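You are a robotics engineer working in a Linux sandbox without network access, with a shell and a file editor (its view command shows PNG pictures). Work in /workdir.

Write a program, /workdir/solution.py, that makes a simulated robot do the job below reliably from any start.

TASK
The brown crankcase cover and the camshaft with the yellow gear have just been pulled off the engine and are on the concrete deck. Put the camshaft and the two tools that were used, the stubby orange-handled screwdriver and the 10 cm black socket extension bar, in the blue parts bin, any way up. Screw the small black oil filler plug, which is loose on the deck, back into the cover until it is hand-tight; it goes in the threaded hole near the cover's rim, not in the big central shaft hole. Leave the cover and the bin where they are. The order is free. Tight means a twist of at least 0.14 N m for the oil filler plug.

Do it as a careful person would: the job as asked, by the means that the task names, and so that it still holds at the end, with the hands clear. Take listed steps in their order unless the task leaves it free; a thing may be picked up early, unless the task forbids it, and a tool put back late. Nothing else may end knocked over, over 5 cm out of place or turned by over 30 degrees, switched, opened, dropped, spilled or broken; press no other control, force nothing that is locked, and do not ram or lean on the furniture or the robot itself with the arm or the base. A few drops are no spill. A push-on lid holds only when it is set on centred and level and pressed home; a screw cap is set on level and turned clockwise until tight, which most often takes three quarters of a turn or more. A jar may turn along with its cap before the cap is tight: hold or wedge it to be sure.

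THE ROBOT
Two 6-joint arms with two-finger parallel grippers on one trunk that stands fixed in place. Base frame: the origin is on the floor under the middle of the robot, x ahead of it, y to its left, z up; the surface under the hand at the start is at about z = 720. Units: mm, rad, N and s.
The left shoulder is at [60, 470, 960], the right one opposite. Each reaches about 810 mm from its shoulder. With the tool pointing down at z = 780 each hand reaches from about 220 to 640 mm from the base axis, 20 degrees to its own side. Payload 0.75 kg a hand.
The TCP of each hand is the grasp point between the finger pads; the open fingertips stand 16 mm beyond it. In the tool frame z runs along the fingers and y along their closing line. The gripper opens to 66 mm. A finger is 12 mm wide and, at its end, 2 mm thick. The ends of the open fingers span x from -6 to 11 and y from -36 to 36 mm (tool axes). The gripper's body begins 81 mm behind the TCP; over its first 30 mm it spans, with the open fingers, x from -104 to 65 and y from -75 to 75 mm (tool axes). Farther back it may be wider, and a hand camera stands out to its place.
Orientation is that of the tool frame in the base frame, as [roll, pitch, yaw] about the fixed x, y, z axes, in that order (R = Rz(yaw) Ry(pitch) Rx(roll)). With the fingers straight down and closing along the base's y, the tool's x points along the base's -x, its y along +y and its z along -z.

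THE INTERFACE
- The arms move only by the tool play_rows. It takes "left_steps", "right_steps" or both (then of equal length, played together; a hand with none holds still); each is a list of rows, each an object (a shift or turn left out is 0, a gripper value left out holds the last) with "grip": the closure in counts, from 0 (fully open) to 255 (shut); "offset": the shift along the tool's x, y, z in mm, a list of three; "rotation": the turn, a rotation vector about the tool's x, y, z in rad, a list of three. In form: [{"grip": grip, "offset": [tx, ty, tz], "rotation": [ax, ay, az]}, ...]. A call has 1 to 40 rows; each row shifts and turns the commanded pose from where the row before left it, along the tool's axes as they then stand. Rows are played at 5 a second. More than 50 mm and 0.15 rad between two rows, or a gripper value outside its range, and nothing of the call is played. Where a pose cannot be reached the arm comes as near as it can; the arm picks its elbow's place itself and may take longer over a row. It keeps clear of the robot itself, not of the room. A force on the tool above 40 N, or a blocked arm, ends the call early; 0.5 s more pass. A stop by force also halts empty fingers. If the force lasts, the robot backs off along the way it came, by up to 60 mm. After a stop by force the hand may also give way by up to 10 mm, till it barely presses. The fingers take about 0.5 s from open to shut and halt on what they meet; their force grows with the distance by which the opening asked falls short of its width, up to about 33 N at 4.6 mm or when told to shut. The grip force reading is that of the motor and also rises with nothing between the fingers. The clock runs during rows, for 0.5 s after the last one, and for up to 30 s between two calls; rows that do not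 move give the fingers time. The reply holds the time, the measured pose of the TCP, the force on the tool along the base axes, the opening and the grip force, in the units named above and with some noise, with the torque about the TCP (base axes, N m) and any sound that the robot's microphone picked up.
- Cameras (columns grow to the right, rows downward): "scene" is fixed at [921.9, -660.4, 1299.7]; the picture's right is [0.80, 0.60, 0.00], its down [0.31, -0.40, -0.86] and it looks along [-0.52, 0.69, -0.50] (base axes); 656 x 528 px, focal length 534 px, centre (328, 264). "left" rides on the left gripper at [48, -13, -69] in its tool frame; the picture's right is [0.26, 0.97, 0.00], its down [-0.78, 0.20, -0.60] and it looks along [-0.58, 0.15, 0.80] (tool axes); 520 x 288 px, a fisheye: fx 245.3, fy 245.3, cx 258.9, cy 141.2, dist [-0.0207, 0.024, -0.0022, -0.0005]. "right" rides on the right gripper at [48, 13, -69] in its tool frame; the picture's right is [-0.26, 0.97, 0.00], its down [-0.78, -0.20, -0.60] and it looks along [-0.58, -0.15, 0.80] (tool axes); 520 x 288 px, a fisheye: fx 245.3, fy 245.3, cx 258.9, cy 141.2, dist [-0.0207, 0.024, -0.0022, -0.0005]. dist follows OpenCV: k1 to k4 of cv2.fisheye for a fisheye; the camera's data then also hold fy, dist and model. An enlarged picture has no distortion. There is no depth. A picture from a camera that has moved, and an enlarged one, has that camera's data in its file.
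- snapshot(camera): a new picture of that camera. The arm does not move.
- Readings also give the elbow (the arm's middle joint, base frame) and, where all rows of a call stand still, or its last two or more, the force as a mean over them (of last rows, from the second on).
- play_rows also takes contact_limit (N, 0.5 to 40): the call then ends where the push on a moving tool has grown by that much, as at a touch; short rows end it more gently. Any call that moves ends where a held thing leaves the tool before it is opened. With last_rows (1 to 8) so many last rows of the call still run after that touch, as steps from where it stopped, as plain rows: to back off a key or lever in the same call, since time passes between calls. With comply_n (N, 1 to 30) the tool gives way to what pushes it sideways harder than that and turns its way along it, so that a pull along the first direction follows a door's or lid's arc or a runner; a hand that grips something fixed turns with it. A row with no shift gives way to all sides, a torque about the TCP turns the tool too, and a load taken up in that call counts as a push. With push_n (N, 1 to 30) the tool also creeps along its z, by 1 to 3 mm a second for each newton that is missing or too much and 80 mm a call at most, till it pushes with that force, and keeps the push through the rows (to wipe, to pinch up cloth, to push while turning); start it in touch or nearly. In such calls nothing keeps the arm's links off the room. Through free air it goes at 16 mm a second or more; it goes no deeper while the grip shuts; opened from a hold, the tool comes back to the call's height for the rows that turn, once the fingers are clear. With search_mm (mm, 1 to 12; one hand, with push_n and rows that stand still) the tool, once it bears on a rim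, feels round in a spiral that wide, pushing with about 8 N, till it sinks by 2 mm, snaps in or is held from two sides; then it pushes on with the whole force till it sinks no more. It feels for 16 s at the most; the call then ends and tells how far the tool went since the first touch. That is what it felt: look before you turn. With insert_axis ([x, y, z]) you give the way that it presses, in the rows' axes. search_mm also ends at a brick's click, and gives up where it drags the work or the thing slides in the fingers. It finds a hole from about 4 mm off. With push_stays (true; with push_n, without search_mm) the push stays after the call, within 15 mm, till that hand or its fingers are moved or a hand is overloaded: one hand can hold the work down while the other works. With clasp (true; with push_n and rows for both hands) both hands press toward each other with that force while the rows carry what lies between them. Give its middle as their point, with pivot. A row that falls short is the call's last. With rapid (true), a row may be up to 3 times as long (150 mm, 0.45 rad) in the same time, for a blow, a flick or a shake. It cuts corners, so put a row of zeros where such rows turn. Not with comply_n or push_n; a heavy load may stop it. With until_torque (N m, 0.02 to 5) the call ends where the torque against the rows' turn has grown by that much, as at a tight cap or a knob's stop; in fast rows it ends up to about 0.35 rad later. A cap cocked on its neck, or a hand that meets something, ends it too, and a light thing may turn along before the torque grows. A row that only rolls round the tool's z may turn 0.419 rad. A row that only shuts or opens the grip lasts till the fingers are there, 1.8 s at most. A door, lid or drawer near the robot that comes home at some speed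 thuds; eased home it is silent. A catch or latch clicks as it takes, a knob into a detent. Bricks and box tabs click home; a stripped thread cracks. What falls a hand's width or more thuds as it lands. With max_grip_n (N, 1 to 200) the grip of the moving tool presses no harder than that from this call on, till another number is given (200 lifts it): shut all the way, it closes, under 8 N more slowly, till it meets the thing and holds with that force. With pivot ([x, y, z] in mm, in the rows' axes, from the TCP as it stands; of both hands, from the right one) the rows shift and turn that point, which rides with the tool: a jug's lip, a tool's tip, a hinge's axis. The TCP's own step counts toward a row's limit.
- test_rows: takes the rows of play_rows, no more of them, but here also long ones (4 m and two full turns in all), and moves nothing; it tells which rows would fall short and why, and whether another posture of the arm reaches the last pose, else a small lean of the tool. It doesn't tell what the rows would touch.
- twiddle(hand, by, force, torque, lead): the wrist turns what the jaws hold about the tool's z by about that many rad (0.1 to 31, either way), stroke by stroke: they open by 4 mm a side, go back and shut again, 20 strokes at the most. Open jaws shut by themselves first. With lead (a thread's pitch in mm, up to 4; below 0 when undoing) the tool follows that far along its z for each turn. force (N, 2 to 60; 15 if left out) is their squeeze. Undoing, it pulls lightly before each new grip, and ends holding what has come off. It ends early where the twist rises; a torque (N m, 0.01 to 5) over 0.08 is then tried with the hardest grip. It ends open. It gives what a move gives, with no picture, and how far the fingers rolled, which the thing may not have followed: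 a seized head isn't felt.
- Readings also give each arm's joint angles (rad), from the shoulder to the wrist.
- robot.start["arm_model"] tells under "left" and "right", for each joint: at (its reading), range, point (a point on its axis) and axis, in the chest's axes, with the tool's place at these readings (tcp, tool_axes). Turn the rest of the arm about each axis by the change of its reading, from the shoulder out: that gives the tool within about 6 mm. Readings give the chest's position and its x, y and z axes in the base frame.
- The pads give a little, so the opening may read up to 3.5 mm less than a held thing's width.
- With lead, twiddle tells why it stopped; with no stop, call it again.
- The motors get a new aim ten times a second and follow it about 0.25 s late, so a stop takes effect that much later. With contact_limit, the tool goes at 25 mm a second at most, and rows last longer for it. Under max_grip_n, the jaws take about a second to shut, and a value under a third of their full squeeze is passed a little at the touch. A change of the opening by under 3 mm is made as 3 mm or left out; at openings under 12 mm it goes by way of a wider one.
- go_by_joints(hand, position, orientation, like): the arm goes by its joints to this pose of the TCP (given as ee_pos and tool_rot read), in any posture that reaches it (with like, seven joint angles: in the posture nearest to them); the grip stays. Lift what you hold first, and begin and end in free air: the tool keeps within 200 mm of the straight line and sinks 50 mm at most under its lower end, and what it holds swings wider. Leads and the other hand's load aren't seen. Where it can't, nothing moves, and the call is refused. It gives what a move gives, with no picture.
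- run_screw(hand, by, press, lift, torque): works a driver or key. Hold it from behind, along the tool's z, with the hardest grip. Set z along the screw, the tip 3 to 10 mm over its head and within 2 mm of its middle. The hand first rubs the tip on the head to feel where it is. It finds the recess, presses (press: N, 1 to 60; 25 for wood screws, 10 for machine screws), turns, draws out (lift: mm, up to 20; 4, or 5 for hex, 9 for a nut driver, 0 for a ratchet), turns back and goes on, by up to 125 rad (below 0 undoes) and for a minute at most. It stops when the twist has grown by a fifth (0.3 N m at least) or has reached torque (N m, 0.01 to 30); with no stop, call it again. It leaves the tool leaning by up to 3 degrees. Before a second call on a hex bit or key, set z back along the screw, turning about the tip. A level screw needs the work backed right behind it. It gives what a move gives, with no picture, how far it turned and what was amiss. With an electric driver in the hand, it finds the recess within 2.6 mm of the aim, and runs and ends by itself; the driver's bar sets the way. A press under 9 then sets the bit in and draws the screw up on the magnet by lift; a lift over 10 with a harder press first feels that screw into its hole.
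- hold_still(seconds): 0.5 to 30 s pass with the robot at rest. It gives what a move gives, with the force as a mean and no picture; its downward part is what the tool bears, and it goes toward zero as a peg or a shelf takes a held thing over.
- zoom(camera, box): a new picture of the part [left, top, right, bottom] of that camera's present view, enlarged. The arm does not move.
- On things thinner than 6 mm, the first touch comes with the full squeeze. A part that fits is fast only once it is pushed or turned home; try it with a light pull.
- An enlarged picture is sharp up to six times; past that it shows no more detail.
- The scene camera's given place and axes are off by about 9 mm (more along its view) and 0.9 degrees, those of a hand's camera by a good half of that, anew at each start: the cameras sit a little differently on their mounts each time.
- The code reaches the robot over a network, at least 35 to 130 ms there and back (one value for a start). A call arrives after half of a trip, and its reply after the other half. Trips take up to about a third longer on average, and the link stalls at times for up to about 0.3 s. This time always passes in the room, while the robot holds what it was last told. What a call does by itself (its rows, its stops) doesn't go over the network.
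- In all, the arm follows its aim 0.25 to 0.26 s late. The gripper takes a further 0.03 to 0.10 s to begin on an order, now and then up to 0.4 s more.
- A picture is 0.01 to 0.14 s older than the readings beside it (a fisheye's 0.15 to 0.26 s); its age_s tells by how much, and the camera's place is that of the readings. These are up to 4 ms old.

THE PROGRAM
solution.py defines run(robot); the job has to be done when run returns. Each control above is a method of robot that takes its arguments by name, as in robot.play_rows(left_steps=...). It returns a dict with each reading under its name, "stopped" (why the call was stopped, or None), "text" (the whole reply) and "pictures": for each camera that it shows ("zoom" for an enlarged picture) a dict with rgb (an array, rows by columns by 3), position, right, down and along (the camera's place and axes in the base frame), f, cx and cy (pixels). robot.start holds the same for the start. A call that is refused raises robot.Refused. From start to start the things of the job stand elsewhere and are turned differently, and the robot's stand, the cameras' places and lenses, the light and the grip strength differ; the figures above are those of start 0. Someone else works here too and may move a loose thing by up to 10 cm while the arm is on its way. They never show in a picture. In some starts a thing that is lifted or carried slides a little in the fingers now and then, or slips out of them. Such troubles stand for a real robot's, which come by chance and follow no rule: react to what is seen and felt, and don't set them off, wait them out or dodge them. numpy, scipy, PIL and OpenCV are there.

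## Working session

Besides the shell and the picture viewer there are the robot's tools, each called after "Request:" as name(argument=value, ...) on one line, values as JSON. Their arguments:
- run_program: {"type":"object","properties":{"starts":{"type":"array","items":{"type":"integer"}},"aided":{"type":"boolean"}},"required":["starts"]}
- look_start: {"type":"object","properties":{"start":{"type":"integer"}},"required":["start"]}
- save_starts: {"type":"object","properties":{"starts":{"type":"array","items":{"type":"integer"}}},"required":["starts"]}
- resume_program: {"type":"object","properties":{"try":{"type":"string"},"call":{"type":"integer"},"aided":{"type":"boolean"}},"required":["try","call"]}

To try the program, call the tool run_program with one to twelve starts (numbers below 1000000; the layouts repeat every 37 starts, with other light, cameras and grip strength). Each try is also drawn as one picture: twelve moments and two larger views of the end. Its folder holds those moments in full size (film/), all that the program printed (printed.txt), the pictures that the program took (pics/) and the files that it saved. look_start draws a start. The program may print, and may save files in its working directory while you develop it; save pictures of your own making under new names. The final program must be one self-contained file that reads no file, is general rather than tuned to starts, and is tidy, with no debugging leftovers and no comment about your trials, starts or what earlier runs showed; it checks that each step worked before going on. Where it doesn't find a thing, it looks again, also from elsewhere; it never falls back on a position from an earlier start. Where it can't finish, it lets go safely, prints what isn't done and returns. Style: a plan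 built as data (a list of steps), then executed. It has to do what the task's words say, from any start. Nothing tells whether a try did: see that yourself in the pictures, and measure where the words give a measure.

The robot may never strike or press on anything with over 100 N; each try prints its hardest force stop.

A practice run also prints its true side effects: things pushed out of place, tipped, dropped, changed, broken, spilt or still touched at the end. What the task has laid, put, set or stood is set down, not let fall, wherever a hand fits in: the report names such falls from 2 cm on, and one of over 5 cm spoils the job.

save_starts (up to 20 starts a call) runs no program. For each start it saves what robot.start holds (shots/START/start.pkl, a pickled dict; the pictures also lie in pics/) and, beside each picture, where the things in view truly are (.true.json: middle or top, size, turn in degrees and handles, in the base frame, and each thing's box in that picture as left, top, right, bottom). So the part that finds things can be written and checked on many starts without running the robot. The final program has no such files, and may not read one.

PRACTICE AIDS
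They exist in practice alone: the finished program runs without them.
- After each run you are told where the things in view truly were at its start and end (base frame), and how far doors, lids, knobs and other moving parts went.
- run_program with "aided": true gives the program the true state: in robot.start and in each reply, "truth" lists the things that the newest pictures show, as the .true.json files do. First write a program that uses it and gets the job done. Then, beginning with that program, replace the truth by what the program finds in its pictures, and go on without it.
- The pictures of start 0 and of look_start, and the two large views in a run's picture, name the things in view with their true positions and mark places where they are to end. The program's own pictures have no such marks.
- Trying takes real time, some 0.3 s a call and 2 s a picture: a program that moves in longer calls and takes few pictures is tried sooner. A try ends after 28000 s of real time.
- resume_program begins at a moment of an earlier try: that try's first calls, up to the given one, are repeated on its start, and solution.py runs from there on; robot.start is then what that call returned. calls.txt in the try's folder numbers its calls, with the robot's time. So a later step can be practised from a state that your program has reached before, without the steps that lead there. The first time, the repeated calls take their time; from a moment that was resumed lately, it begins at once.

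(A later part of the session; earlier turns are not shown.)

```bash
cd /workdir && ls && wc -l src/*.py && cat src/a_geom.py src/b_arm.py
```

```text
an1.py
an2.py
an3.py
an4.py
an5.py
an6.py
an7.py
an8.py
an9.py
b.sh
dev.py
ed.py
ev.py
lib.py
mont.py
off.py
pics
runs
sfm.py
shots
solution.py
src
src_v1
src_v2
start0
t1.py
t10.py
t11.py
t12.py
t13.py
t14.py
t15.py
t2.py
t3.py
t4.py
t5.py
t6.py
t7.py
t8.py
t9.py
v
   274 src/a_geom.py
   229 src/b_arm.py
   167 src/c_vision.py
   164 src/d_things.py
   184 src/e_space.py
   209 src/f_cell.py
   438 src/g_steps.py
    68 src/h_run.py
    29 src/x_cell.py
    81 src/x_dbg.py
    29 src/x_exp1.py
     4 src/x_exp10.py
    41 src/x_exp2.py
     8 src/x_exp3.py
    12 src/x_exp4.py
    12 src/x_exp5.py
     7 src/x_exp6.py
     8 src/x_exp7.py
    25 src/x_exp8.py
    31 src/x_exp9.py
     0 src/x_none.py
    13 src/x_res.py
  2033 total
import contextlib
import copy
import functools
import itertools
from collections import namedtuple

import cv2
import numpy as np
from scipy.spatial import ConvexHull
from scipy.spatial.transform import Rotation

DECK = 720.0
UP = np.array([0.0, 0.0, 1.0])
FINGERS_DOWN = np.diag([-1.0, 1.0, -1.0])
HANDS = ("left", "right")


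class Trouble(Exception):
    """A step did not work out."""


# ---------------------------------------------------------------- geometry

def turn(vector):
    return cv2.Rodrigues(np.asarray(vector, float))[0]


def turn_vector(matrix):
    return Rotation.from_matrix(matrix).as_rotvec()


def yaw_turn(angle):
    return turn([0.0, 0.0, angle])


def unit(vector):
    vector = np.asarray(vector, float)
    return vector / np.linalg.norm(vector, axis=-1, keepdims=True)


def cross(a, b):
    return np.array([a[1] * b[2] - a[2] * b[1], a[2] * b[0] - a[0] * b[2], a[0] * b[1] - a[1] * b[0]])


def level(angle):
    return np.array([np.cos(angle), np.sin(angle), 0.0])


def heading(vector):
    return float(np.arctan2(vector[1], vector[0]))


def wrap(angle, period=2 * np.pi):
    return (angle + period / 2) % period - period / 2


class Pose:
    """A place p and axes R (as columns)."""

    def __init__(self, p, R=np.eye(3)):
        self.p, self.R = np.array(p, float), np.array(R, float)

    def __matmul__(self, other):
        return Pose(self.p + self.R @ other.p, self.R @ other.R)

    def __call__(self, points):
        return np.asarray(points, float) @ self.R.T + self.p

    def inverse(self):
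        return Pose(-self.R.T @ self.p, self.R.T)

    def shifted(self, shift):
        return Pose(self.p + shift, self.R)

    def turned(self, vector, about):
        matrix = turn(vector)
        return Pose(about + matrix @ (self.p - about), matrix @ self.R)

    def nudged(self, step):
        return self @ Pose(step[:3], turn(step[3:]))

    def toward(self, other, share):
        return Pose(self.p + share * (other.p - self.p),
                    self.R @ turn(share * turn_vector(self.R.T @ other.R)))

    def gap(self, other):
        return (np.linalg.norm(other.p - self.p),
                np.linalg.norm(turn_vector(self.R.T @ other.R)))


def pointing_down(position, yaw=0.0, lean=0.0, lean_to=0.0):
    """Tool pose facing yaw, with the fingertips leaning out toward lean_to."""
    tilt = turn(lean * cross(level(lean_to), UP))
    return Pose(position, tilt @ yaw_turn(yaw) @ FINGERS_DOWN)


class Chain:
    """Kinematics of one arm."""

    JOINTS = [0, 1, 3, 4, 5, 6]

    def __init__(self, start, hand):
        model = start["arm_model"][hand]
        chest = Pose(start["chest position"], np.transpose(start["chest axes"]))
        self.zero = np.array(model["at"])[self.JOINTS]
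        self.limits = np.array(model["range"])[self.JOINTS]
        self.points = chest(np.array(model["point"])[self.JOINTS])
        self.axes = unit(np.array(model["axis"])[self.JOINTS] @ chest.R.T)
        tool_axes = Rotation.from_matrix(np.transpose(model["tool_axes"])).as_matrix()
        self.tool = chest @ Pose(model["tcp"], tool_axes)
        self.shoulder = self.points[1]

    def links(self, q):
        """Tool pose, and a point on and the direction of each joint's axis."""
        R, t, points, axes = np.eye(3), np.zeros(3), [], []
        for point, axis, angle in zip(self.points, self.axes, q - self.zero):
            points.append(R @ point + t)
            axes.append(R @ axis)
            R = R @ turn(axis * angle)
            t = points[-1] - R @ point
        return Pose(t, R) @ self.tool, np.array(points), np.array(axes)

    def forward(self, q):
        return self.links(q)[0]

    def inverse(self, goal, q):
        """Joint angles near q that give the goal, and the miss in mm."""
        for _ in range(40):
            pose, points, axes = self.links(q)
            error = np.r_[goal.p - pose.p, 200 * turn_vector(goal.R @ pose.R.T)]
            if np.linalg.norm(error) < 0.02:
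                break
            J = np.vstack([np.cross(axes, pose.p - points).T, 200 * axes.T])
            step = np.linalg.solve(J.T @ J + 4 * np.eye(6), J.T @ error)
            q = q + step * min(1.0, 0.4 / np.abs(step).max())
        return q, np.linalg.norm(error)


# ---------------------------------------------------------------- cameras

class View:
    """An enlarged (undistorted) picture with its camera's pose."""

    def __init__(self, picture, hand=None, q=None):
        self.rgb, self.hand, self.q = picture["rgb"], hand, q
        axes = np.c_[picture["right"], picture["down"], picture["along"]]
        self.read_pose = Pose(picture["position"], Rotation.from_matrix(axes).as_matrix())
        self.pose = self.read_pose
        self.f = picture["f"]
        self.centre = np.array([picture["cx"], picture["cy"]]) - 0.5
        self.clear = np.ones(self.rgb.shape[:2], np.uint8)
        self.tints = {}

    def project(self, points):
        local = (np.asarray(points, float) - self.pose.p) @ self.pose.R
        return local[..., :2] / np.maximum(local[..., 2:], 1e-2) * self.f + self.centre

    def directions(self, pixels):
        flat = (np.asarray(pixels, float) - self.centre) / self.f
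        return np.concatenate([flat, np.ones(flat.shape[:-1] + (1,))], -1)

    def on_plane(self, pixels, z):
        rays = self.directions(pixels) @ self.pose.R.T
        return self.pose.p + rays * (z - self.pose.p[2]) / np.minimum(rays[..., 2:], -1e-3)

    def sample(self, image, points, method=cv2.INTER_LINEAR, outside=0):
        pixels = np.clip(self.project(points), -1e4, 1e4).astype(np.float32)
        return cv2.remap(image, pixels[..., 0], pixels[..., 1], method, borderValue=outside)


def plane_grid(low, high, step, z):
    x, y = np.meshgrid(np.arange(low[0], high[0], step), np.arange(low[1], high[1], step))
    return np.dstack([x, y, np.full(x.shape, z)])


# ---------------------------------------------------------------- calibration

def deck_marks(view):
    """Specks of the deck in a view: their pixels, places and descriptors."""
    height = view.pose.p[2] - DECK
    middle = view.pose.p + 0.6 * height * view.pose.R[:, 2]
    grid = plane_grid(middle - 1.3 * height, middle + 1.3 * height, 0.9, DECK)
    grey = cv2.cvtColor(view.rgb, cv2.COLOR_RGB2GRAY)
    saturation = cv2.cvtColor(view.rgb, cv2.COLOR_RGB2HSV)[..., 1]
    plain = (grey > 0.5 * np.percentile(grey, 70)) & (saturation < np.median(saturation) + 45)
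    plain = cv2.morphologyEx(plain.astype(np.uint8), cv2.MORPH_CLOSE, np.ones((5, 5)))
    plain = cv2.erode(plain, np.ones((9, 9)), borderValue=0)
    mask = view.sample(plain, grid, cv2.INTER_NEAREST)
    image = view.sample(grey.astype(np.float32), grid, cv2.INTER_CUBIC) * mask
    weight = cv2.GaussianBlur(mask.astype(np.float32), (0, 0), 11)
    ground = cv2.GaussianBlur(image, (0, 0), 11) / np.maximum(weight, 1e-3)
    specks = np.clip(128 + 900.0 * mask * (image / np.maximum(ground, 1) - 1), 0, 255)
    finder = cv2.SIFT_create(1500, contrastThreshold=0.02)
    keys, descriptors = finder.detectAndCompute(specks.astype(np.uint8), mask)
    if len(keys) < 20:
        return None
    places = grid[0, 0] + 0.9 * np.array([key.pt + (0.0,) for key in keys]) - [0.22, 0.22, 0]
    return view.project(places), places[:, :2], descriptors


def common_marks(first, second):
    """Pixels of the same specks in two views."""
    found = cv2.BFMatcher().knnMatch(first[2], second[2], k=2)
    pairs = np.array([(a.queryIdx, a.trainIdx) for a, b in found
                      if a.distance < 0.8 * b.distance], int).reshape(-1, 2)
    pairs = pairs[np.linalg.norm(first[1][pairs[:, 0]] - second[1][pairs[:, 1]], axis=1) < 130]
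    if len(pairs) < 16:
        return None
    _, fits = cv2.findHomography(first[1][pairs[:, 0]], second[1][pairs[:, 1]], cv2.RANSAC, 1.3)
    if fits is None or fits.sum() < 16:
        return None
    pairs = pairs[fits[:, 0] > 0]
    pairs = pairs[::max(1, len(pairs) // 50)]
    return first[0][pairs[:, 0]], second[0][pairs[:, 1]]


ERROR_SPREAD = np.r_[0.010, 0.006, 0.006, 0.06, 0.06, 0.04,   # joint offsets
                     5.0, 5.0, 1.5, 0.005, 0.005,             # shift and tilt of the arm's foot
                     5.0, 5.0, 5.0, 0.007, 0.007, 0.007]      # the camera's mount


def true_foot(chain, errors):
    """The rigid shift by which an arm's foot differs from the model."""
    return Pose(errors[6:9]).turned([errors[9], errors[10], 0.0], chain.shoulder)


def true_camera(chain, errors, view):
    tool = true_foot(chain, errors) @ chain.forward(view.q + errors[:6])
    return (tool @ chain.forward(view.q).inverse() @ view.read_pose).nudged(errors[11:])


def calibrate(chains, views):
    """Errors of each arm under which all views agree on the deck; the views get their true poses."""
    marks = [deck_marks(view) for view in views]
    links = []
    for i, j in itertools.combinations(range(len(views)), 2):
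        if marks[i] and marks[j] and views[i].pose.gap(views[j].pose)[0] < 520:
            shared = common_marks(marks[i], marks[j])
            if shared:
                links.append((i, j, views[i].directions(shared[0]), views[j].directions(shared[1])))
    if not links:
        raise Trouble("the deck's texture could not be followed from view to view")
    owner = [np.concatenate([[link[k]] * len(link[2]) for link in links]) for k in (0, 1)]
    rays = [np.concatenate([link[k] for link in links]) for k in (2, 3)]
    count = len(ERROR_SPREAD)
    spread = np.r_[ERROR_SPREAD, ERROR_SPREAD, ([0.25] * 3 + [0.001] * 3) * len(views)]
    x = np.zeros(len(spread))

    def camera(view, values):
        return true_camera(chains[view.hand], values[:count], view).nudged(values[count:])

    def ground(pose, directions):
        along = directions @ pose.R.T
        return pose.p[:2] + along[:, :2] * (DECK - pose.p[2]) / along[:, 2:]

    columns = [np.r_[count * HANDS.index(view.hand) + np.arange(count), 2 * count + 6 * n + np.arange(6)]
               for n, view in enumerate(views)]
    for tolerance in (30, 10, 3, 1, 0.6, 0.6, 0.6):
        misses, J = np.zeros((len(owner[0]), 2)), np.zeros((len(owner[0]), 2, len(x)))
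        for n, (view, own) in enumerate(zip(views, columns)):
            values = (x * spread)[own]
            poses = [camera(view, values + step) for step in np.diag(1e-3 * spread[own])]
            for side, sign in ((0, 1), (1, -1)):
                seen = owner[side] == n
                places = ground(camera(view, values), rays[side][seen])
                misses[seen] += sign * places
                for column, pose in zip(own, poses):
                    J[seen, :, column] += sign * (ground(pose, rays[side][seen]) - places) / 1e-3
        weights = 1 / (0.6 * np.sqrt(1 + (misses ** 2).sum(1) / tolerance ** 2))
        J = (J * weights[:, None, None]).reshape(-1, len(x))
        x -= np.linalg.solve(J.T @ J + np.eye(len(x)), J.T @ (misses * weights[:, None]).ravel() + x)
    for view, own in zip(views, columns):
        view.pose = camera(view, (x * spread)[own])
    return dict(zip(HANDS, (x * spread)[:2 * count].reshape(2, -1)))


# ---------------------------------------------------------------- arms

WIDE_BOX = [80, 0, 440, 150]
FULL_OPENING = 66.0
JOINT_PACE = np.array([0.045, 0.045, 0.06, 0.09, 0.09, 0.12])
SETTLING = np.diag([1, 1, 0.6, 70, 70, 40])
SHOULDER_JOINT, ROLL_JOINT = np.eye(6)[[1, 5]]
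PLATE_FRONT, PLATE_HEIGHTS = 182.0, (880.0, 912.0)


def joint_line(start, end):
    return np.linspace(start, end, int(np.abs((end - start) / JOINT_PACE).max()) + 2)[1:]


class Arm:
    """One arm, moved in calibrated coordinates with its joints' friction allowed for."""

    def __init__(self, cell, hand):
        self.cell, self.robot, self.hand = cell, cell.robot, hand
        self.side = 1 if hand == "left" else -1
        self.chain = Chain(cell.robot.start, hand)
        self.errors = np.zeros(len(ERROR_SPREAD))
        self.lens = cell.robot.start["pictures"][hand]
        axes = np.c_[self.lens["right"], self.lens["down"], self.lens["along"]]
        self.mount = self.read_pose().inverse() @ Pose(self.lens["position"], axes)
        self.drift, self.stickiness = np.zeros(6), np.ones(6)
        self.aim, self.adrift = self.q, True
        self.load = self.held = None

    def reading(self, name):
        return self.cell.state[f"{self.hand}_{name}"]

    def read_pose(self):
        return Pose(self.reading("ee_pos"), Rotation.from_euler("xyz", self.reading("tool_rot")).as_matrix())

    @property
    def q(self):
        """Joint angles, refined by the tool's pose, which is read more finely."""
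        return self.chain.inverse(self.read_pose(), np.array(self.reading("joint angles"))[Chain.JOINTS])[0]

    @property
    def shoulder(self):
        return self.chain.shoulder + self.errors[6:9]

    @property
    def pose(self):
        return self.tool_at(self.q)

    @property
    def twist(self):
        """Torque against a clockwise roll of the hand."""
        return -np.dot(self.reading("moment"), self.pose.R[:, 2])

    @property
    def opening(self):
        return self.reading("grip_width")

    def tool_at(self, q):
        return true_foot(self.chain, self.errors) @ self.chain.forward(q + self.errors[:6])

    def camera_at(self, tool):
        return (tool @ self.mount).nudged(self.errors[11:])

    def bearing(self, point):
        return heading(point - self.shoulder)

    def joints_for(self, goal, near=None, bend=0.6):
        """Joint readings that put the tool at the goal with the elbow bent so far, or None if there are none."""
        if near is None:
            out = self.bearing(goal.p)
            roll = wrap(heading(goal.R[:, 1]) - np.pi / 2 - out)
            near = np.array([-self.side * out, 0.4, 1.3, 0.0, 1.2, self.side * roll])
        goal = true_foot(self.chain, self.errors).inverse() @ goal
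        q, miss = self.chain.inverse(goal, near + self.errors[:6])
        q = q - self.errors[:6]
        spare = min(0.1 * bend, 0.07)
        inside = np.all((q > self.chain.limits[:, 0] + spare) & (q < self.chain.limits[:, 1] - spare))
        return q if miss < 0.1 and inside and q[2] > bend and q[4] > 2 * spare else None

    def reach(self, goal, near=None, bend=0.6):
        q = self.joints_for(goal, near, bend)
        if q is None:
            raise Trouble(f"the {self.hand} arm cannot reach {goal.p.round()}")
        return q

    def band(self, q):
        """Middle and half width of the range in which a joint's aim leaves it at rest."""
        wrist = self.chain.links(q)[1][4]
        stretch = np.linalg.norm((wrist - self.chain.shoulder)[:2]) / 100 - 4.5
        middle = np.array([0.5, -21.5 - 5.6 * stretch, -6, 0, 0, 1])
        half = np.array([2.5, 18 + 2 * stretch, 6, 2, 3.5, 3])
        return 1e-3 * middle + self.drift, 1e-3 * half * self.stickiness

    def aim_for(self, q, slack):
        """The aim that holds the joints at q; slack is -1 or 1 for a joint that moves."""
        middle, half = self.band(q)
        return q + middle + half * slack

    def learn(self, slack):
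        """Correct the band from how far the joints that have just moved trail their aim."""
        middle, half = self.band(self.q)
        surprise = np.where(np.abs(slack) == 1, np.clip(self.aim - self.q - middle - half * slack, -0.01, 0.01), 0)
        self.drift += 0.4 * surprise
        self.stickiness = np.clip(self.stickiness * (1 + 0.15 * slack * surprise / half), 0.4, 2.5)

    def jump(self, q):
        """Go by the joints, through free air; this also ties the robot's commanded pose to the aim."""
        self.aim = self.aim_for(q, np.clip((q - self.q) / 0.02, -1, 1))
        pose = self.chain.forward(self.aim)
        self.adrift = bool(self.cell.call("go_by_joints", hand=self.hand, position=pose.p.tolist(),
                                          orientation=Rotation.from_matrix(pose.R).as_euler("xyz").tolist(),
                                          like=np.insert(self.aim, 2, 0.0).tolist()))

    def play(self, aims):
        """Play rows that lead through the given joint aims; tells why they were stopped."""
        rows, last = [], self.chain.forward(self.aim)
        for aim in aims:
            start, end = last, self.chain.forward(aim)
            shift, angle = start.gap(end)
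            parts = int(max(shift / 45, angle / 0.14)) + 1
            for k in range(parts):
                pose = start.toward(end, (k + 1) / parts)
                step = last.inverse() @ pose
                rows.append({"offset": step.p.tolist(), "rotation": turn_vector(step.R).tolist()})
                last = pose
        self.aim = aims[-1]
        for first in range(0, len(rows), 40):
            stopped = self.cell.call("play_rows", **{f"{self.hand}_steps": rows[first:first + 40]})
            if stopped:
                self.aim, self.adrift = self.q, True
                return stopped
        return None

    def lead(self, path, free=True):
        """Lead the joints along a path of joint angles; free tells that nothing is touched."""
        q, aims = self.q, []
        middle, half = self.band(q)
        slack = np.clip((self.aim - q - middle) / half, -1, 1)
        for ahead in path:
            slack, q = np.clip(slack + (ahead - q) / 0.0015, -1, 1), ahead
            aims.append(self.aim_for(q, slack))
        stopped = self.play(aims + aims[-1:])
        if stopped:
            raise Trouble(f"the {self.hand} arm was stopped: {stopped}")
        if free:
            self.learn(slack * (np.abs(path[-1] - path[max(-len(path), -4)]) > 0.005))

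    def line(self, q, goals, pace):
        """Joint angles from q along straight lines through the goals, pace mm apart."""
        path, last = [q], self.tool_at(q)
        for goal in goals:
            shift, angle = last.gap(goal)
            parts = int(max(shift, 200 * angle) / pace) + 1
            for k in range(parts):
                path.append(self.reach(last.toward(goal, (k + 1) / parts), path[-1], bend=0.3))
            last = goal
        return path[1:]

    def follow(self, goals, pace=20.0, free=True):
        self.lead(self.line(self.q, goals, pace), free)

    def ways_up(self, q):
        """Paths that raise the hand from q, straight up or by the shoulder; the first one stays put."""
        ways = [[q]]
        for angle, height in ((0.15, 60), (0.3, 130), (0.5, 200)):
            if q[1] - angle > self.chain.limits[1, 0] + 0.07:
                ways.append([q, *joint_line(q, q - angle * SHOULDER_JOINT)])
            with contextlib.suppress(Trouble):
                ways.append([q, *self.line(q, [self.tool_at(q).shifted(height * UP)], 20.0)])
        return ways

    def bear_down(self, share):
        """Take the strain off the joints, so that they do not creep, but for a light push down by the shoulder."""
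        self.play([self.aim_for(self.q, share * SHOULDER_JOINT)] * 2)

    def settle(self, goal, tolerance=1.0, tip=(0, 0, 0), tries=4):
        """Work a point of the tool onto its goal, moving as few joints as will do."""
        for _ in range(tries):
            pose, (_, points, axes) = self.pose, self.chain.links(self.q + self.errors[:6])
            error = SETTLING @ np.r_[goal(tip) - pose(tip), turn_vector(goal.R @ pose.R.T)]
            if np.linalg.norm(error) < tolerance:
                return
            J = SETTLING @ np.vstack([np.cross(axes, pose(tip) - points).T, axes.T])
            options = []
            for moving in itertools.product((0.0, 1.0), repeat=6):
                step = np.linalg.lstsq(J * moving, error, rcond=None)[0] * moving
                jitter = 0.0017 * np.linalg.norm(J * moving)
                options.append((np.hypot(np.linalg.norm(J @ step - error), jitter) + 20 * np.abs(step).max(), step))
            step = min(options[1:], key=lambda option: option[0])[1]
            middle, half = self.band(self.q)
            way = np.sign(step)
            lag = np.maximum(way * (self.aim - self.q - middle), 0.8 * half)
            self.play([np.where(way == 0, self.aim, self.q + step + middle + way * lag)] * 2)

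    def grip(self, opening, force=200):
        closure = int(round(255 * (1 - opening / FULL_OPENING)))
        self.cell.call("play_rows", **{f"{self.hand}_steps": [{"grip": closure}]}, max_grip_n=force)

    def in_the_way(self, with_load=True):
        """The parts, in the tool frame, that block the camera's view."""
        return fingers(self.opening) + [self.held(part) for part in (self.load.body if self.load and with_load else [])]

    def visible(self, groups):
        """For each group of points in the tool frame, the share that the camera sees."""
        view = View(self.lens)
        view.pose = self.camera_at(Pose([0, 0, 0]))
        return view.sample(1 - draw_parts(view, self.in_the_way()), groups, cv2.INTER_NEAREST).mean(1)

    def look(self, target=None, radius=0.0, at_load=False):
        """A wide view, or an enlarged one of a ball round the target."""
        box = WIDE_BOX
        if target is not None:
            local = self.camera_at(self.pose).inverse()(target)
            angle = np.arctan2(np.hypot(*local[:2]), local[2])
            middle = self.lens["f"] * angle * unit(local[:2]) + [self.lens["cx"], self.lens["cy"]]
            half = max(self.lens["f"] * np.arctan(radius / np.linalg.norm(local)), 35)
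            size = self.lens["rgb"].shape[1::-1]
            box = np.r_[np.clip(middle - half, 0, np.subtract(size, 20)), np.clip(middle + half, 20, size)]
        reply = self.robot.zoom(camera=self.hand, box=[int(edge) for edge in box])
        view = View(reply["pictures"]["zoom"], self.hand, self.q)
        view.pose = true_camera(self.chain, self.errors, view)
        hidden = draw_parts(view, map(self.pose, self.in_the_way(not at_load)))
        pixels = np.dstack(np.indices(hidden.shape)[::-1])
        for z in PLATE_HEIGHTS:
            hidden |= (view.pose.p[2] > z) & (view.on_plane(pixels, z)[..., 0] < PLATE_FRONT)
        view.clear = 1 - cv2.dilate(hidden, np.ones((5, 5)))
        return view
```

```bash
cd /workdir && cat src/g_steps.py
```

```text
# ---------------------------------------------------------------- picking and placing

def bin_site(cell, thing):
    tub = cell.things["bin"]
    return Site(tub.pose.shifted(BIN_FLOOR * UP), BIN_AREA, (0, 45) if thing.upright else (0, -45), False, tub)


def hole_site(cell, thing):
    cover = cell.things["cover"]
    return Site(cover.pose.shifted(THREAD_START * UP), (0, 0), (0, 0), True, cover)


def deck_site(cell, goal):
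    """Free deck from where the arm that is nearest to the goal can take a thing any way round."""
    side = 1 if goal.spot.p[1] > 0 else -1
    return Site(Pose([430, 0, DECK]), (200, 420), (-60, 200 * side), goal.upright, None, cell.deck)


def best_move(cell, thing, site, arms):
    near = [arm for arm in arms
            if max(np.linalg.norm((point - arm.shoulder)[:2]) for point in (thing.centre, site.spot.p)) < 790]
    moves = [plan_move(arm, thing, site, cell.bodies(thing)) for arm in near]
    return min(filter(None, moves), key=lambda move: move.cost, default=None)


def hover_for(cell, arm, grasp):
    """A pose short of the grasp, with room round it, from which the camera sees the thing."""
    options = [grasp.shifted(up * UP - back * grasp.R[:, 2])
               for up, back in ((25, 45), (50, 45), (60, 20), (85, 45), (120, 45))]
    options = [pose for pose in options if arm.joints_for(pose) is not None] or options
    return options[np.argmax(np.minimum(cell.room(arm, options), 15))]


def pick(cell, thing, move):
    """Look at the thing from close by, take it and see that it is held."""
    arm, before, width = move.arm, thing.pose, thing.hold.width
    station = before.inverse()(move.grasp([PAD_MIDDLE, 0, 8])) * UP
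    cell.make_way(arm)
    arm.grip(max(width + 18, 40))
    cell.travel(arm, hover_for(cell, arm, move.grasp))
    cell.rest()
    if not cell.confirm(thing, [arm.look(thing.centre, thing.radius + 20)]):
        raise Trouble(f"the {thing.name} is no longer where it was")
    swing = 0.0 if thing.hold.spin > 1 else turn_vector(thing.pose.R @ before.R.T)[2]
    grasp = move.grasp.turned(swing * UP, before(station)).shifted(thing.pose(station) - before(station))
    arm.grip(width + 18)
    arm.follow([grasp.shifted(32 * UP), grasp.shifted(20 * UP)])
    arm.settle(grasp.shifted(20 * UP), 2.5, tries=3)
    arm.follow([grasp], pace=6)
    arm.settle(grasp, 1.5)
    trace("at grasp", arm.hand, arm.pose.p - grasp.p, "lean", np.degrees(np.arccos(-grasp.R[2, 2])).round())
    arm.grip(0)
    if abs(arm.opening - width) > 5:
        thing.lost = True
        arm.grip(width + 18)
        raise Trouble(f"the fingers did not close on the {thing.name} as planned")
    held = arm.pose.inverse() @ thing.pose
    arm.load, arm.held = thing, held.shifted(held(station) * (0, -1, 0))
    arm.follow([grasp.shifted(30 * UP)], pace=8)
    cell.check_load(arm)


def mouth_of(holder):
    """The layer, middle and radius of what takes a thing: the bin, or the cover's filler hole."""
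    points = holder.pose(np.vstack(holder.layers[0][1]))
    return holder.layers[:1], points.mean(0), np.linalg.norm(points - points.mean(0), axis=1).max()


def glance(cell, arm, holder):
    """Tell whether the holder is in its place, as far as the hand sees it from where it is."""
    layers, middle, radius = mouth_of(holder)
    views = [arm.look(middle, radius + 15)]
    return not in_view(views, layers, holder.pose) or cell.confirm(holder, views, layers)


def sight(cell, arm, holder):
    """Measure the holder's place from several sides."""
    for _ in range(2):
        layers, middle, radius = mouth_of(holder)
        if cell.confirm(holder, cell.views_of(arm, middle, radius + 7, 70 + 0.55 * radius, 3), layers):
            return
        cell.find(holder)
    raise Trouble(f"the {holder.name} could not be measured")


def carry_over(cell, arm, site_for):
    """Bring the load over its site and give the pose that sets it down, or None if there is none."""
    thing, sighted = arm.load, False
    for _ in range(5):
        site = site_for(cell, thing)
        move = best_move(cell, thing, site, [arm])
        if move is None:
            return None
        cell.travel(arm, move.place.shifted(clearing_height(site) * UP))
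        foot = (move.place @ arm.held)(thing.corners)[:, 2].min()
        slid = cell.check_load(arm)
        if site.holder and not sighted and not glance(cell, arm, site.holder):
            sight(cell, arm, site.holder)
            sighted = True
        elif slid < 4:
            sag = foot - (move.place @ arm.held)(thing.corners)[:, 2].min()
            return move.place.shifted(site_for(cell, thing).spot.p - site.spot.p + sag * UP)
    raise Trouble(f"the {thing.name} keeps sliding in the fingers")


def let_go(cell, arm, place, site):
    """Open the fingers where the load now is and draw the hand up from the place."""
    thing = arm.load
    thing.pose, arm.load = arm.pose @ arm.held, None
    if not thing.upright:
        thing.pose = thing.set_down(yaw_turn(heading(thing.pose.R[:, 2])) @ thing.rests[-1].R,
                                    np.r_[thing.centre[:2], site.spot.p[2]])
    arm.grip(arm.opening + 13)
    cell.rest()
    arm.follow([place.shifted(25 * UP)], pace=8, free=False)
    arm.follow([place.shifted(clearing_height(site) * UP)])


def set_down(cell, arm, place, site):
    """Lower the load till it bears on the site, as far as the hand has room, and let go of it."""
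    spare = Space(cell.bodies()).hand_gaps(place, arm.opening + 13).min() - LEAST_ROOM
    arm.follow([place.shifted(15 * UP)], pace=15)
    arm.settle(place.shifted(15 * UP), 2.5, tries=3)
    arm.follow([place.shifted(-np.clip(spare, 1, 2 if arm.load.upright else 6) * UP)], pace=4, free=False)
    trace("at place", arm.pose.p - place.p, "spare", round(spare), "lean", np.degrees(np.arccos(-place.R[2, 2])).round(), "foot, middle", (place @ arm.held)(arm.load.corners)[:, 2].min().round() - site.spot.p[2].round(), (place @ arm.held)(arm.load.middle)[2].round() - site.spot.p[2].round())
    let_go(cell, arm, place, site)


def put_on_deck(cell, arm, site):
    thing, place = arm.load, carry_over(cell, arm, lambda *_: site)
    if place is None:
        raise Trouble(f"no free place for the {thing.name}")
    set_down(cell, arm, place, site)
    cell.find(thing)


def bring(cell, thing, site_for):
    """Take the thing over its site, by way of the deck if no one grip will do.

    Gives the arm and the pose that sets the thing down.
    """
    for _ in range(3):
        arm = next((arm for arm in cell.arms if arm.load is thing), None)
        site = site_for(cell, thing)
        direct = thing.upright or not site.upright
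        if arm is None:
            move = best_move(cell, thing, site, cell.arms) if direct else None
            direct, move = bool(move), move or best_move(cell, thing, deck_site(cell, site), cell.arms)
            if move is None:
                raise Trouble(f"no hand can take the {thing.name} where it lies")
            arm = move.arm
            pick(cell, thing, move)
        cell.make_way(arm)
        place = carry_over(cell, arm, site_for) if direct else None
        if place:
            return arm, place
        put_on_deck(cell, arm, deck_site(cell, site))
    raise Trouble(f"no way was found to take the {thing.name} to its place")


# ---------------------------------------------------------------- screwing

# The plug's foot enters the hole by one edge, is pushed to the wall and righted. For each stage:
# its tilt, its place toward the low edge and over the rim, and the pace.
ENTRY = [(0.21, -2.5, 6, 8), (0.21, -2.5, -1, 2), (0.21, 4, -4, 1.5), (0.0, 0, -10, 5)]
ENTRY_WAYS = np.radians([90, -90, 135, -135, 180, 45, -45, 0])
ROLL_END, ROLL_STEP = 2.95, 0.39
LIGHT_SQUEEZE = 8
TIGHT_TWIST, STEADY_TWIST = 0.33, 0.24
SEATED = 2.0


def enter_hole(cell, arm, place, way):
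    """Slip the held plug into the hole with its low edge this way; gives the last pose if it went in."""
    foot, rim = arm.held.p, cell.things["cover"].pose(BOSS_TOP * UP)
    upright = place.turned(cross((place @ arm.held).R[:, 2], UP), place(foot))
    low, space = level(heading(place.R[:, 2]) + way), Space(cell.bodies())
    give = (np.linalg.norm((rim - arm.shoulder)[:2]) / 170) ** 2   # the arm is stiff near its base

    def pose_for(tilt, along, up):
        spot = rim + along * low + up * UP
        return upright.shifted(spot - upright(foot)).turned(tilt * cross(UP, low), spot)

    def height():
        return arm.pose(foot)[2] - rim[2]

    poses = [pose_for(*stage[:3]) for stage in ENTRY]
    if any(arm.joints_for(pose, bend=0.5) is None or space.hand_gaps(pose, arm.opening).min() < 3 for pose in poses):
        return None
    arm.follow(poses[:1], ENTRY[0][3])
    arm.settle(poses[0], 1.0, foot)
    for tilt, along, up, pace in ENTRY[1:] + 4 * ENTRY[-1:]:
        depth = max(up, min(height(), 1) - give)
        arm.follow([pose_for(tilt, along, depth)], pace, free=False)
        trace("  stage", round(depth, 1), arm.pose(foot) - rim, arm.reading("ft_force"))
        if depth == ENTRY[-1][2]:
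            break
    trace("entry", np.degrees(way), arm.pose(foot) - rim, "lean", np.degrees(np.arccos(-place.R[2, 2])).round(), truth(cell))
    if height() < -4:
        return poses[-1]
    arm.follow([poses[-1].shifted(32 * UP)], pace=5)
    cell.check_load(arm)
    if not glance(cell, arm, cell.things["cover"]):
        raise Trouble("the filler hole is not where it was")
    return None


def fit_plug(views, plug, cover):
    """The pose of the plug, straight or askew in the hole, and the share of its head's outline found."""
    head = [(colour, parts[1:]) for colour, parts in plug.layers]

    def best_fit(height, tilts, freedom):
        return max((fit_outline(views, head, Pose(cover.pose(height * UP), turn(tilt) @ yaw_turn(yaw)),
                                [6, 6, 4, freedom, freedom, 0.5], 7)
                    for tilt in tilts for yaw in np.arange(0, np.pi, 0.4)), key=lambda fit: fit[1])

    straight = best_fit(THREAD_END + 2, [np.zeros(3)], 0.01)
    if straight[1] > 0.85:
        return straight
    askew = best_fit(BOSS_TOP - 5, [0.3 * level(way) for way in np.arange(4) * np.pi / 2], 0.2)
    trace("  askew", round(straight[1], 2), round(askew[1], 2), np.degrees(np.arccos(askew[0].R[2, 2])).round())
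    return askew if askew[1] > straight[1] + 0.08 else straight


def plug_in_hole(cell):
    plug = cell.things["plug"]
    place = cell.things["cover"].pose.inverse()(plug.pose.p)
    return (not plug.lost and plug.pose.R[2, 2] > 0.99 and np.hypot(*place[:2]) < 5
            and THREAD_END - 4 < place[2] < (THREAD_START + BOSS_TOP) / 2)


def sight_plug(cell, arm):
    """Look for the plug at the hole; tells whether it stands straight in it."""
    plug, cover = cell.things["plug"], cell.things["cover"]
    for again in (False, True):
        if again:
            cell.find(cover)
        views = cell.views_of(arm, cover.pose((BOSS_TOP + 15) * UP), 24, 70, 3, slant=0.65)
        pose, share = fit_plug(views, plug, cover)
        trace("plug", round(share, 2), "yaw", np.degrees(heading(pose.R[:, 0])).round(), pose.p - cover.pose.p - THREAD_END * UP, truth(cell))
        plug.lost = share < 0.65
        if not plug.lost:
            plug.pose = pose
            if pose.R[2, 2] > 0.99 and pose.p[2] < cover.pose.p[2] + THREAD_START + 3:
                cover.pose = cover.pose.shifted((pose.p - cover.pose.p) * (1, 1, 0))
            break
    return plug_in_hole(cell)


def straddle(plug, lean, lean_to, depth, height):
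    """Tool pose astride the tab: its axis crosses the plug's at a height over the flange."""
    z = pointing_down(plug.pose.p, 0.0, lean, lean_to).R[:, 2]
    y = unit(cross(plug.pose.R[:, 0], z))
    y = y * np.sign(cross(y, z) @ -level(lean_to))
    return Pose(plug.pose((FLANGE_TOP + height) * UP) + (depth - FINGER_END) * z, np.c_[cross(y, z), y, z])


def drawn_back(tool):
    return tool.shifted(-24 * tool.R[:, 2])


def span_on_tab(tool):
    """The opening that the tab takes up; it grows as the closing line slants."""
    return TAB_THICKNESS + 1.5 + 12 * abs(tool.R[2, 1])


def engage(cell, arm, tool, force):
    """Slip the fingers over the tab and shut them."""
    cell.make_way(arm)
    arm.grip(span_on_tab(tool) + 12)
    cell.travel(arm, drawn_back(tool))
    arm.settle(drawn_back(tool), 2.0, tries=3)
    cell.things["plug"].lost = True
    arm.follow([tool], pace=5)
    arm.settle(tool, 1.0, (0, 0, 12), tries=5)
    trace("engaged", arm.pose([0, 0, 12]) - tool([0, 0, 12]), "lean", np.degrees(np.arccos(-tool.R[2, 2])).round(), "skew", round(tool.R[2, 1], 2))
    arm.bear_down(0.35)
    arm.grip(0, force)


def disengage(cell, arm):
    """Let go of the tab, draw back and see that the plug stands in its hole."""
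    arm.grip(max(span_on_tab(arm.pose), arm.opening) + 9)
    if arm.adrift:
        arm.jump(arm.q)
    arm.follow([drawn_back(arm.pose)], pace=6, free=False)
    if not sight_plug(cell, arm):
        raise Trouble("the plug has come out of its hole")


def wrist_rolls(cell, arm, clockwise):
    """Joint angles for a roll of the wrist astride the tab, with as little lean as gives reach and room."""
    plug, options = cell.things["plug"], []
    for lean, lean_to in itertools.product(np.radians(range(0, 60, 2)), (arm.bearing(plug.centre), np.pi)):
        q = arm.joints_for(straddle(plug, lean, lean_to, 8.5 - 7.5 * lean, 12 + 2 * lean), bend=0.78)
        if q is not None:
            first = max((q @ clockwise + ROLL_END + 0.3) % np.pi - ROLL_END - 0.3, -ROLL_END)
            rolls = [q + (roll - q @ clockwise) * clockwise for roll in np.arange(first, ROLL_END, ROLL_STEP)]
            free = np.cumprod(cell.room(arm, map(arm.tool_at, rolls), plug) > LEAST_ROOM + 1).sum()
            options.append(rolls[:free])
            if free == len(rolls):
                return rolls
    if max(map(len, options), default=0) < 3:
        raise Trouble(f"the {arm.hand} arm cannot get at the plug")
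    return max(options, key=len)


def spin_plug(cell, arm):
    """Run the plug in by one roll of the wrist; tells whether it stopped following.

    The fingers squeeze the tab lightly and work as a universal joint, so the hand may lean.
    A plug that stands fast prises them apart.
    """
    plug, clockwise = cell.things["plug"], -arm.side * ROLL_JOINT
    before, rolls = plug.pose, wrist_rolls(cell, arm, clockwise)
    engage(cell, arm, arm.tool_at(rolls[0]), LIGHT_SQUEEZE)
    tips = arm.pose([0, 0, 12])
    for _ in rolls[1:]:
        stopped = arm.play([arm.aim + clockwise * ROLL_STEP * share for share in (1 / 3, 2 / 3, 1, 1)])
        prised = arm.opening > span_on_tab(arm.pose) + 2.7 or arm.twist > 0.45
        trace("  spin", round(arm.q[5], 1), "tw", round(arm.twist, 2), "w", arm.opening, round(span_on_tab(arm.pose) + 2.7, 1), arm.pose([0, 0, 12]) - tips, truth(cell))
        if stopped or prised or arm.opening < 3 or np.linalg.norm(arm.pose([0, 0, 12]) - tips) > 8:
            break
    rolled = (arm.q - rolls[0]) @ clockwise
    disengage(cell, arm)
    return prised or 0.6 < rolled < 2.5 and abs(wrap(heading(plug.pose.R[:, 0]) - heading(before.R[:, 0]), np.pi)) < 0.15


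def firm_grip(cell, arm, stroke):
    """A tool pose on the tab, as square to it as can be, from which the plug can be turned by the stroke."""
    plug, options = cell.things["plug"], []
    for lean, aside in itertools.product(np.radians(range(0, 64, 3)), np.radians(range(0, 360, 10))):
        lean_to = heading(plug.pose.R[:, 0]) + aside
        skew = abs(straddle(plug, lean, lean_to, 0, 0).R[2, 1])
        tool = straddle(plug, lean, lean_to, 7 - 7 * skew, 3 + 7 * np.cos(lean) + 8.5 * np.sin(lean))
        for tool in (tool, tool.nudged([0, 0, 0, 0, 0, np.pi])):
            ends = (tool, tool.turned(-stroke * UP, plug.pose.p))
            options.append((max(strain(arm, end) for end in ends) + 60 * skew + tool.R[2, 0], ends))
    for _, ends in sorted(options, key=lambda option: option[0]):
        if all(arm.joints_for(end, bend=0.75) is not None for end in ends) and cell.room(arm, ends, plug).min() > LEAST_ROOM:
            return ends[0]
    raise Trouble(f"the {arm.hand} arm cannot get a firm grip on the plug")


def tighten_plug(cell, arm):
    """Turn the plug a short way about its own axis with the full grip; tells whether it is tight."""
    axis, angles = cell.things["plug"].pose.p, np.radians(np.arange(3, 19, 3))
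    engage(cell, arm, firm_grip(cell, arm, angles[-1]), 200)
    grasp, torques = arm.pose, [0.0]
    for angle in angles:
        arm.follow([grasp.turned(-angle * UP, axis).shifted(-UP)], pace=5, free=False)
        cell.rest()
        torques.append(arm.twist / -grasp.R[2, 2])
        trace("  tighten", np.degrees(angle).round(), np.degrees(turn_vector(arm.pose.R @ grasp.R.T)), "T", round(torques[-1], 2), "M", arm.reading("moment"), "w", arm.opening, truth(cell))
        tight = torques[-1] > TIGHT_TWIST or min(torques[-2:]) > STEADY_TWIST
        if tight:
            print(f"The plug stands fast against {torques[-1]:.2f} N m.")
            break
    disengage(cell, arm)
    return tight


# ---------------------------------------------------------------- steps

def survey(cell):
    """Calibrate both arms on the deck's texture and find the things."""
    views = cell.sweep(SURVEY)
    errors = calibrate({arm.hand: arm.chain for arm in cell.arms}, views)
    for arm in cell.arms:
        arm.errors = errors[arm.hand]
    for poses in ([], FURTHER_SURVEY):
        views += cell.sweep(poses)
        if all([cell.recognise(thing, views) for thing in cell.things.values() if thing.lost]):
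            break
    feet = np.vstack([thing.pose(thing.corners) for thing in cell.things.values() if thing.pose] or [NOTHING])
    if len(feet):
        cell.deck = ConvexHull(feet[feet[:, 2] < DECK + 10, :2]).equations + (0, 0, 25)


def make_sure_of(cell, *names):
    for name in names:
        if cell.things[name].lost:
            cell.find(cell.things[name])


def put_in_bin(cell, name):
    make_sure_of(cell, "bin", name)
    thing = cell.things[name]
    if cell.in_bin(thing):
        return
    arm, place = bring(cell, thing, bin_site)
    set_down(cell, arm, place, bin_site(cell, thing))
    if not cell.look_in_bin(thing):
        cell.recognise(thing, cell.sweep(SURVEY[::2]))
    if not cell.in_bin(thing):
        raise Trouble(f"the {name} did not stay in the bin")


def insert_plug(cell):
    plug, cover = cell.things["plug"], cell.things["cover"]
    make_sure_of(cell, "cover")
    holder = next((arm for arm in cell.arms if arm.load is plug), None)
    at_hole = plug.pose and not holder and np.linalg.norm((plug.centre - cover.pose.p)[:2]) < 50
    if at_hole and (plug_in_hole(cell) or sight_plug(cell, cell.nearest_arm(cover.pose.p))):
        return
    if plug.lost or not at_hole:
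        make_sure_of(cell, "plug")
        sight(cell, holder or cell.nearest_arm(cover.pose.p), cover)
    arm, place = bring(cell, plug, hole_site)
    for way in ENTRY_WAYS:
        home = enter_hole(cell, arm, place, way)
        if home:
            let_go(cell, arm, home, hole_site(cell, plug))
            if not sight_plug(cell, arm):
                raise Trouble("the plug does not stand straight in its hole")
            return
    raise Trouble("the plug did not go into its hole")


def screw_plug(cell):
    insert_plug(cell)
    plug, cover = cell.things["plug"], cell.things["cover"]
    arm = min(cell.arms, key=lambda arm: np.linalg.norm(arm.shoulder - plug.centre))
    if arm is not cell.nearest_arm(plug.centre) and not sight_plug(cell, arm):
        raise Trouble("the plug is not in its hole")
    for _ in range(9):
        if spin_plug(cell, arm) and tighten_plug(cell, arm):
            if plug.pose.p[2] > cover.pose.p[2] + THREAD_END + SEATED:
                raise Trouble("the plug binds before it is seated")
            return
    raise Trouble("the plug did not come tight")


def clear_hands(cell):
    for arm in cell.arms:
        cell.park(arm)
```

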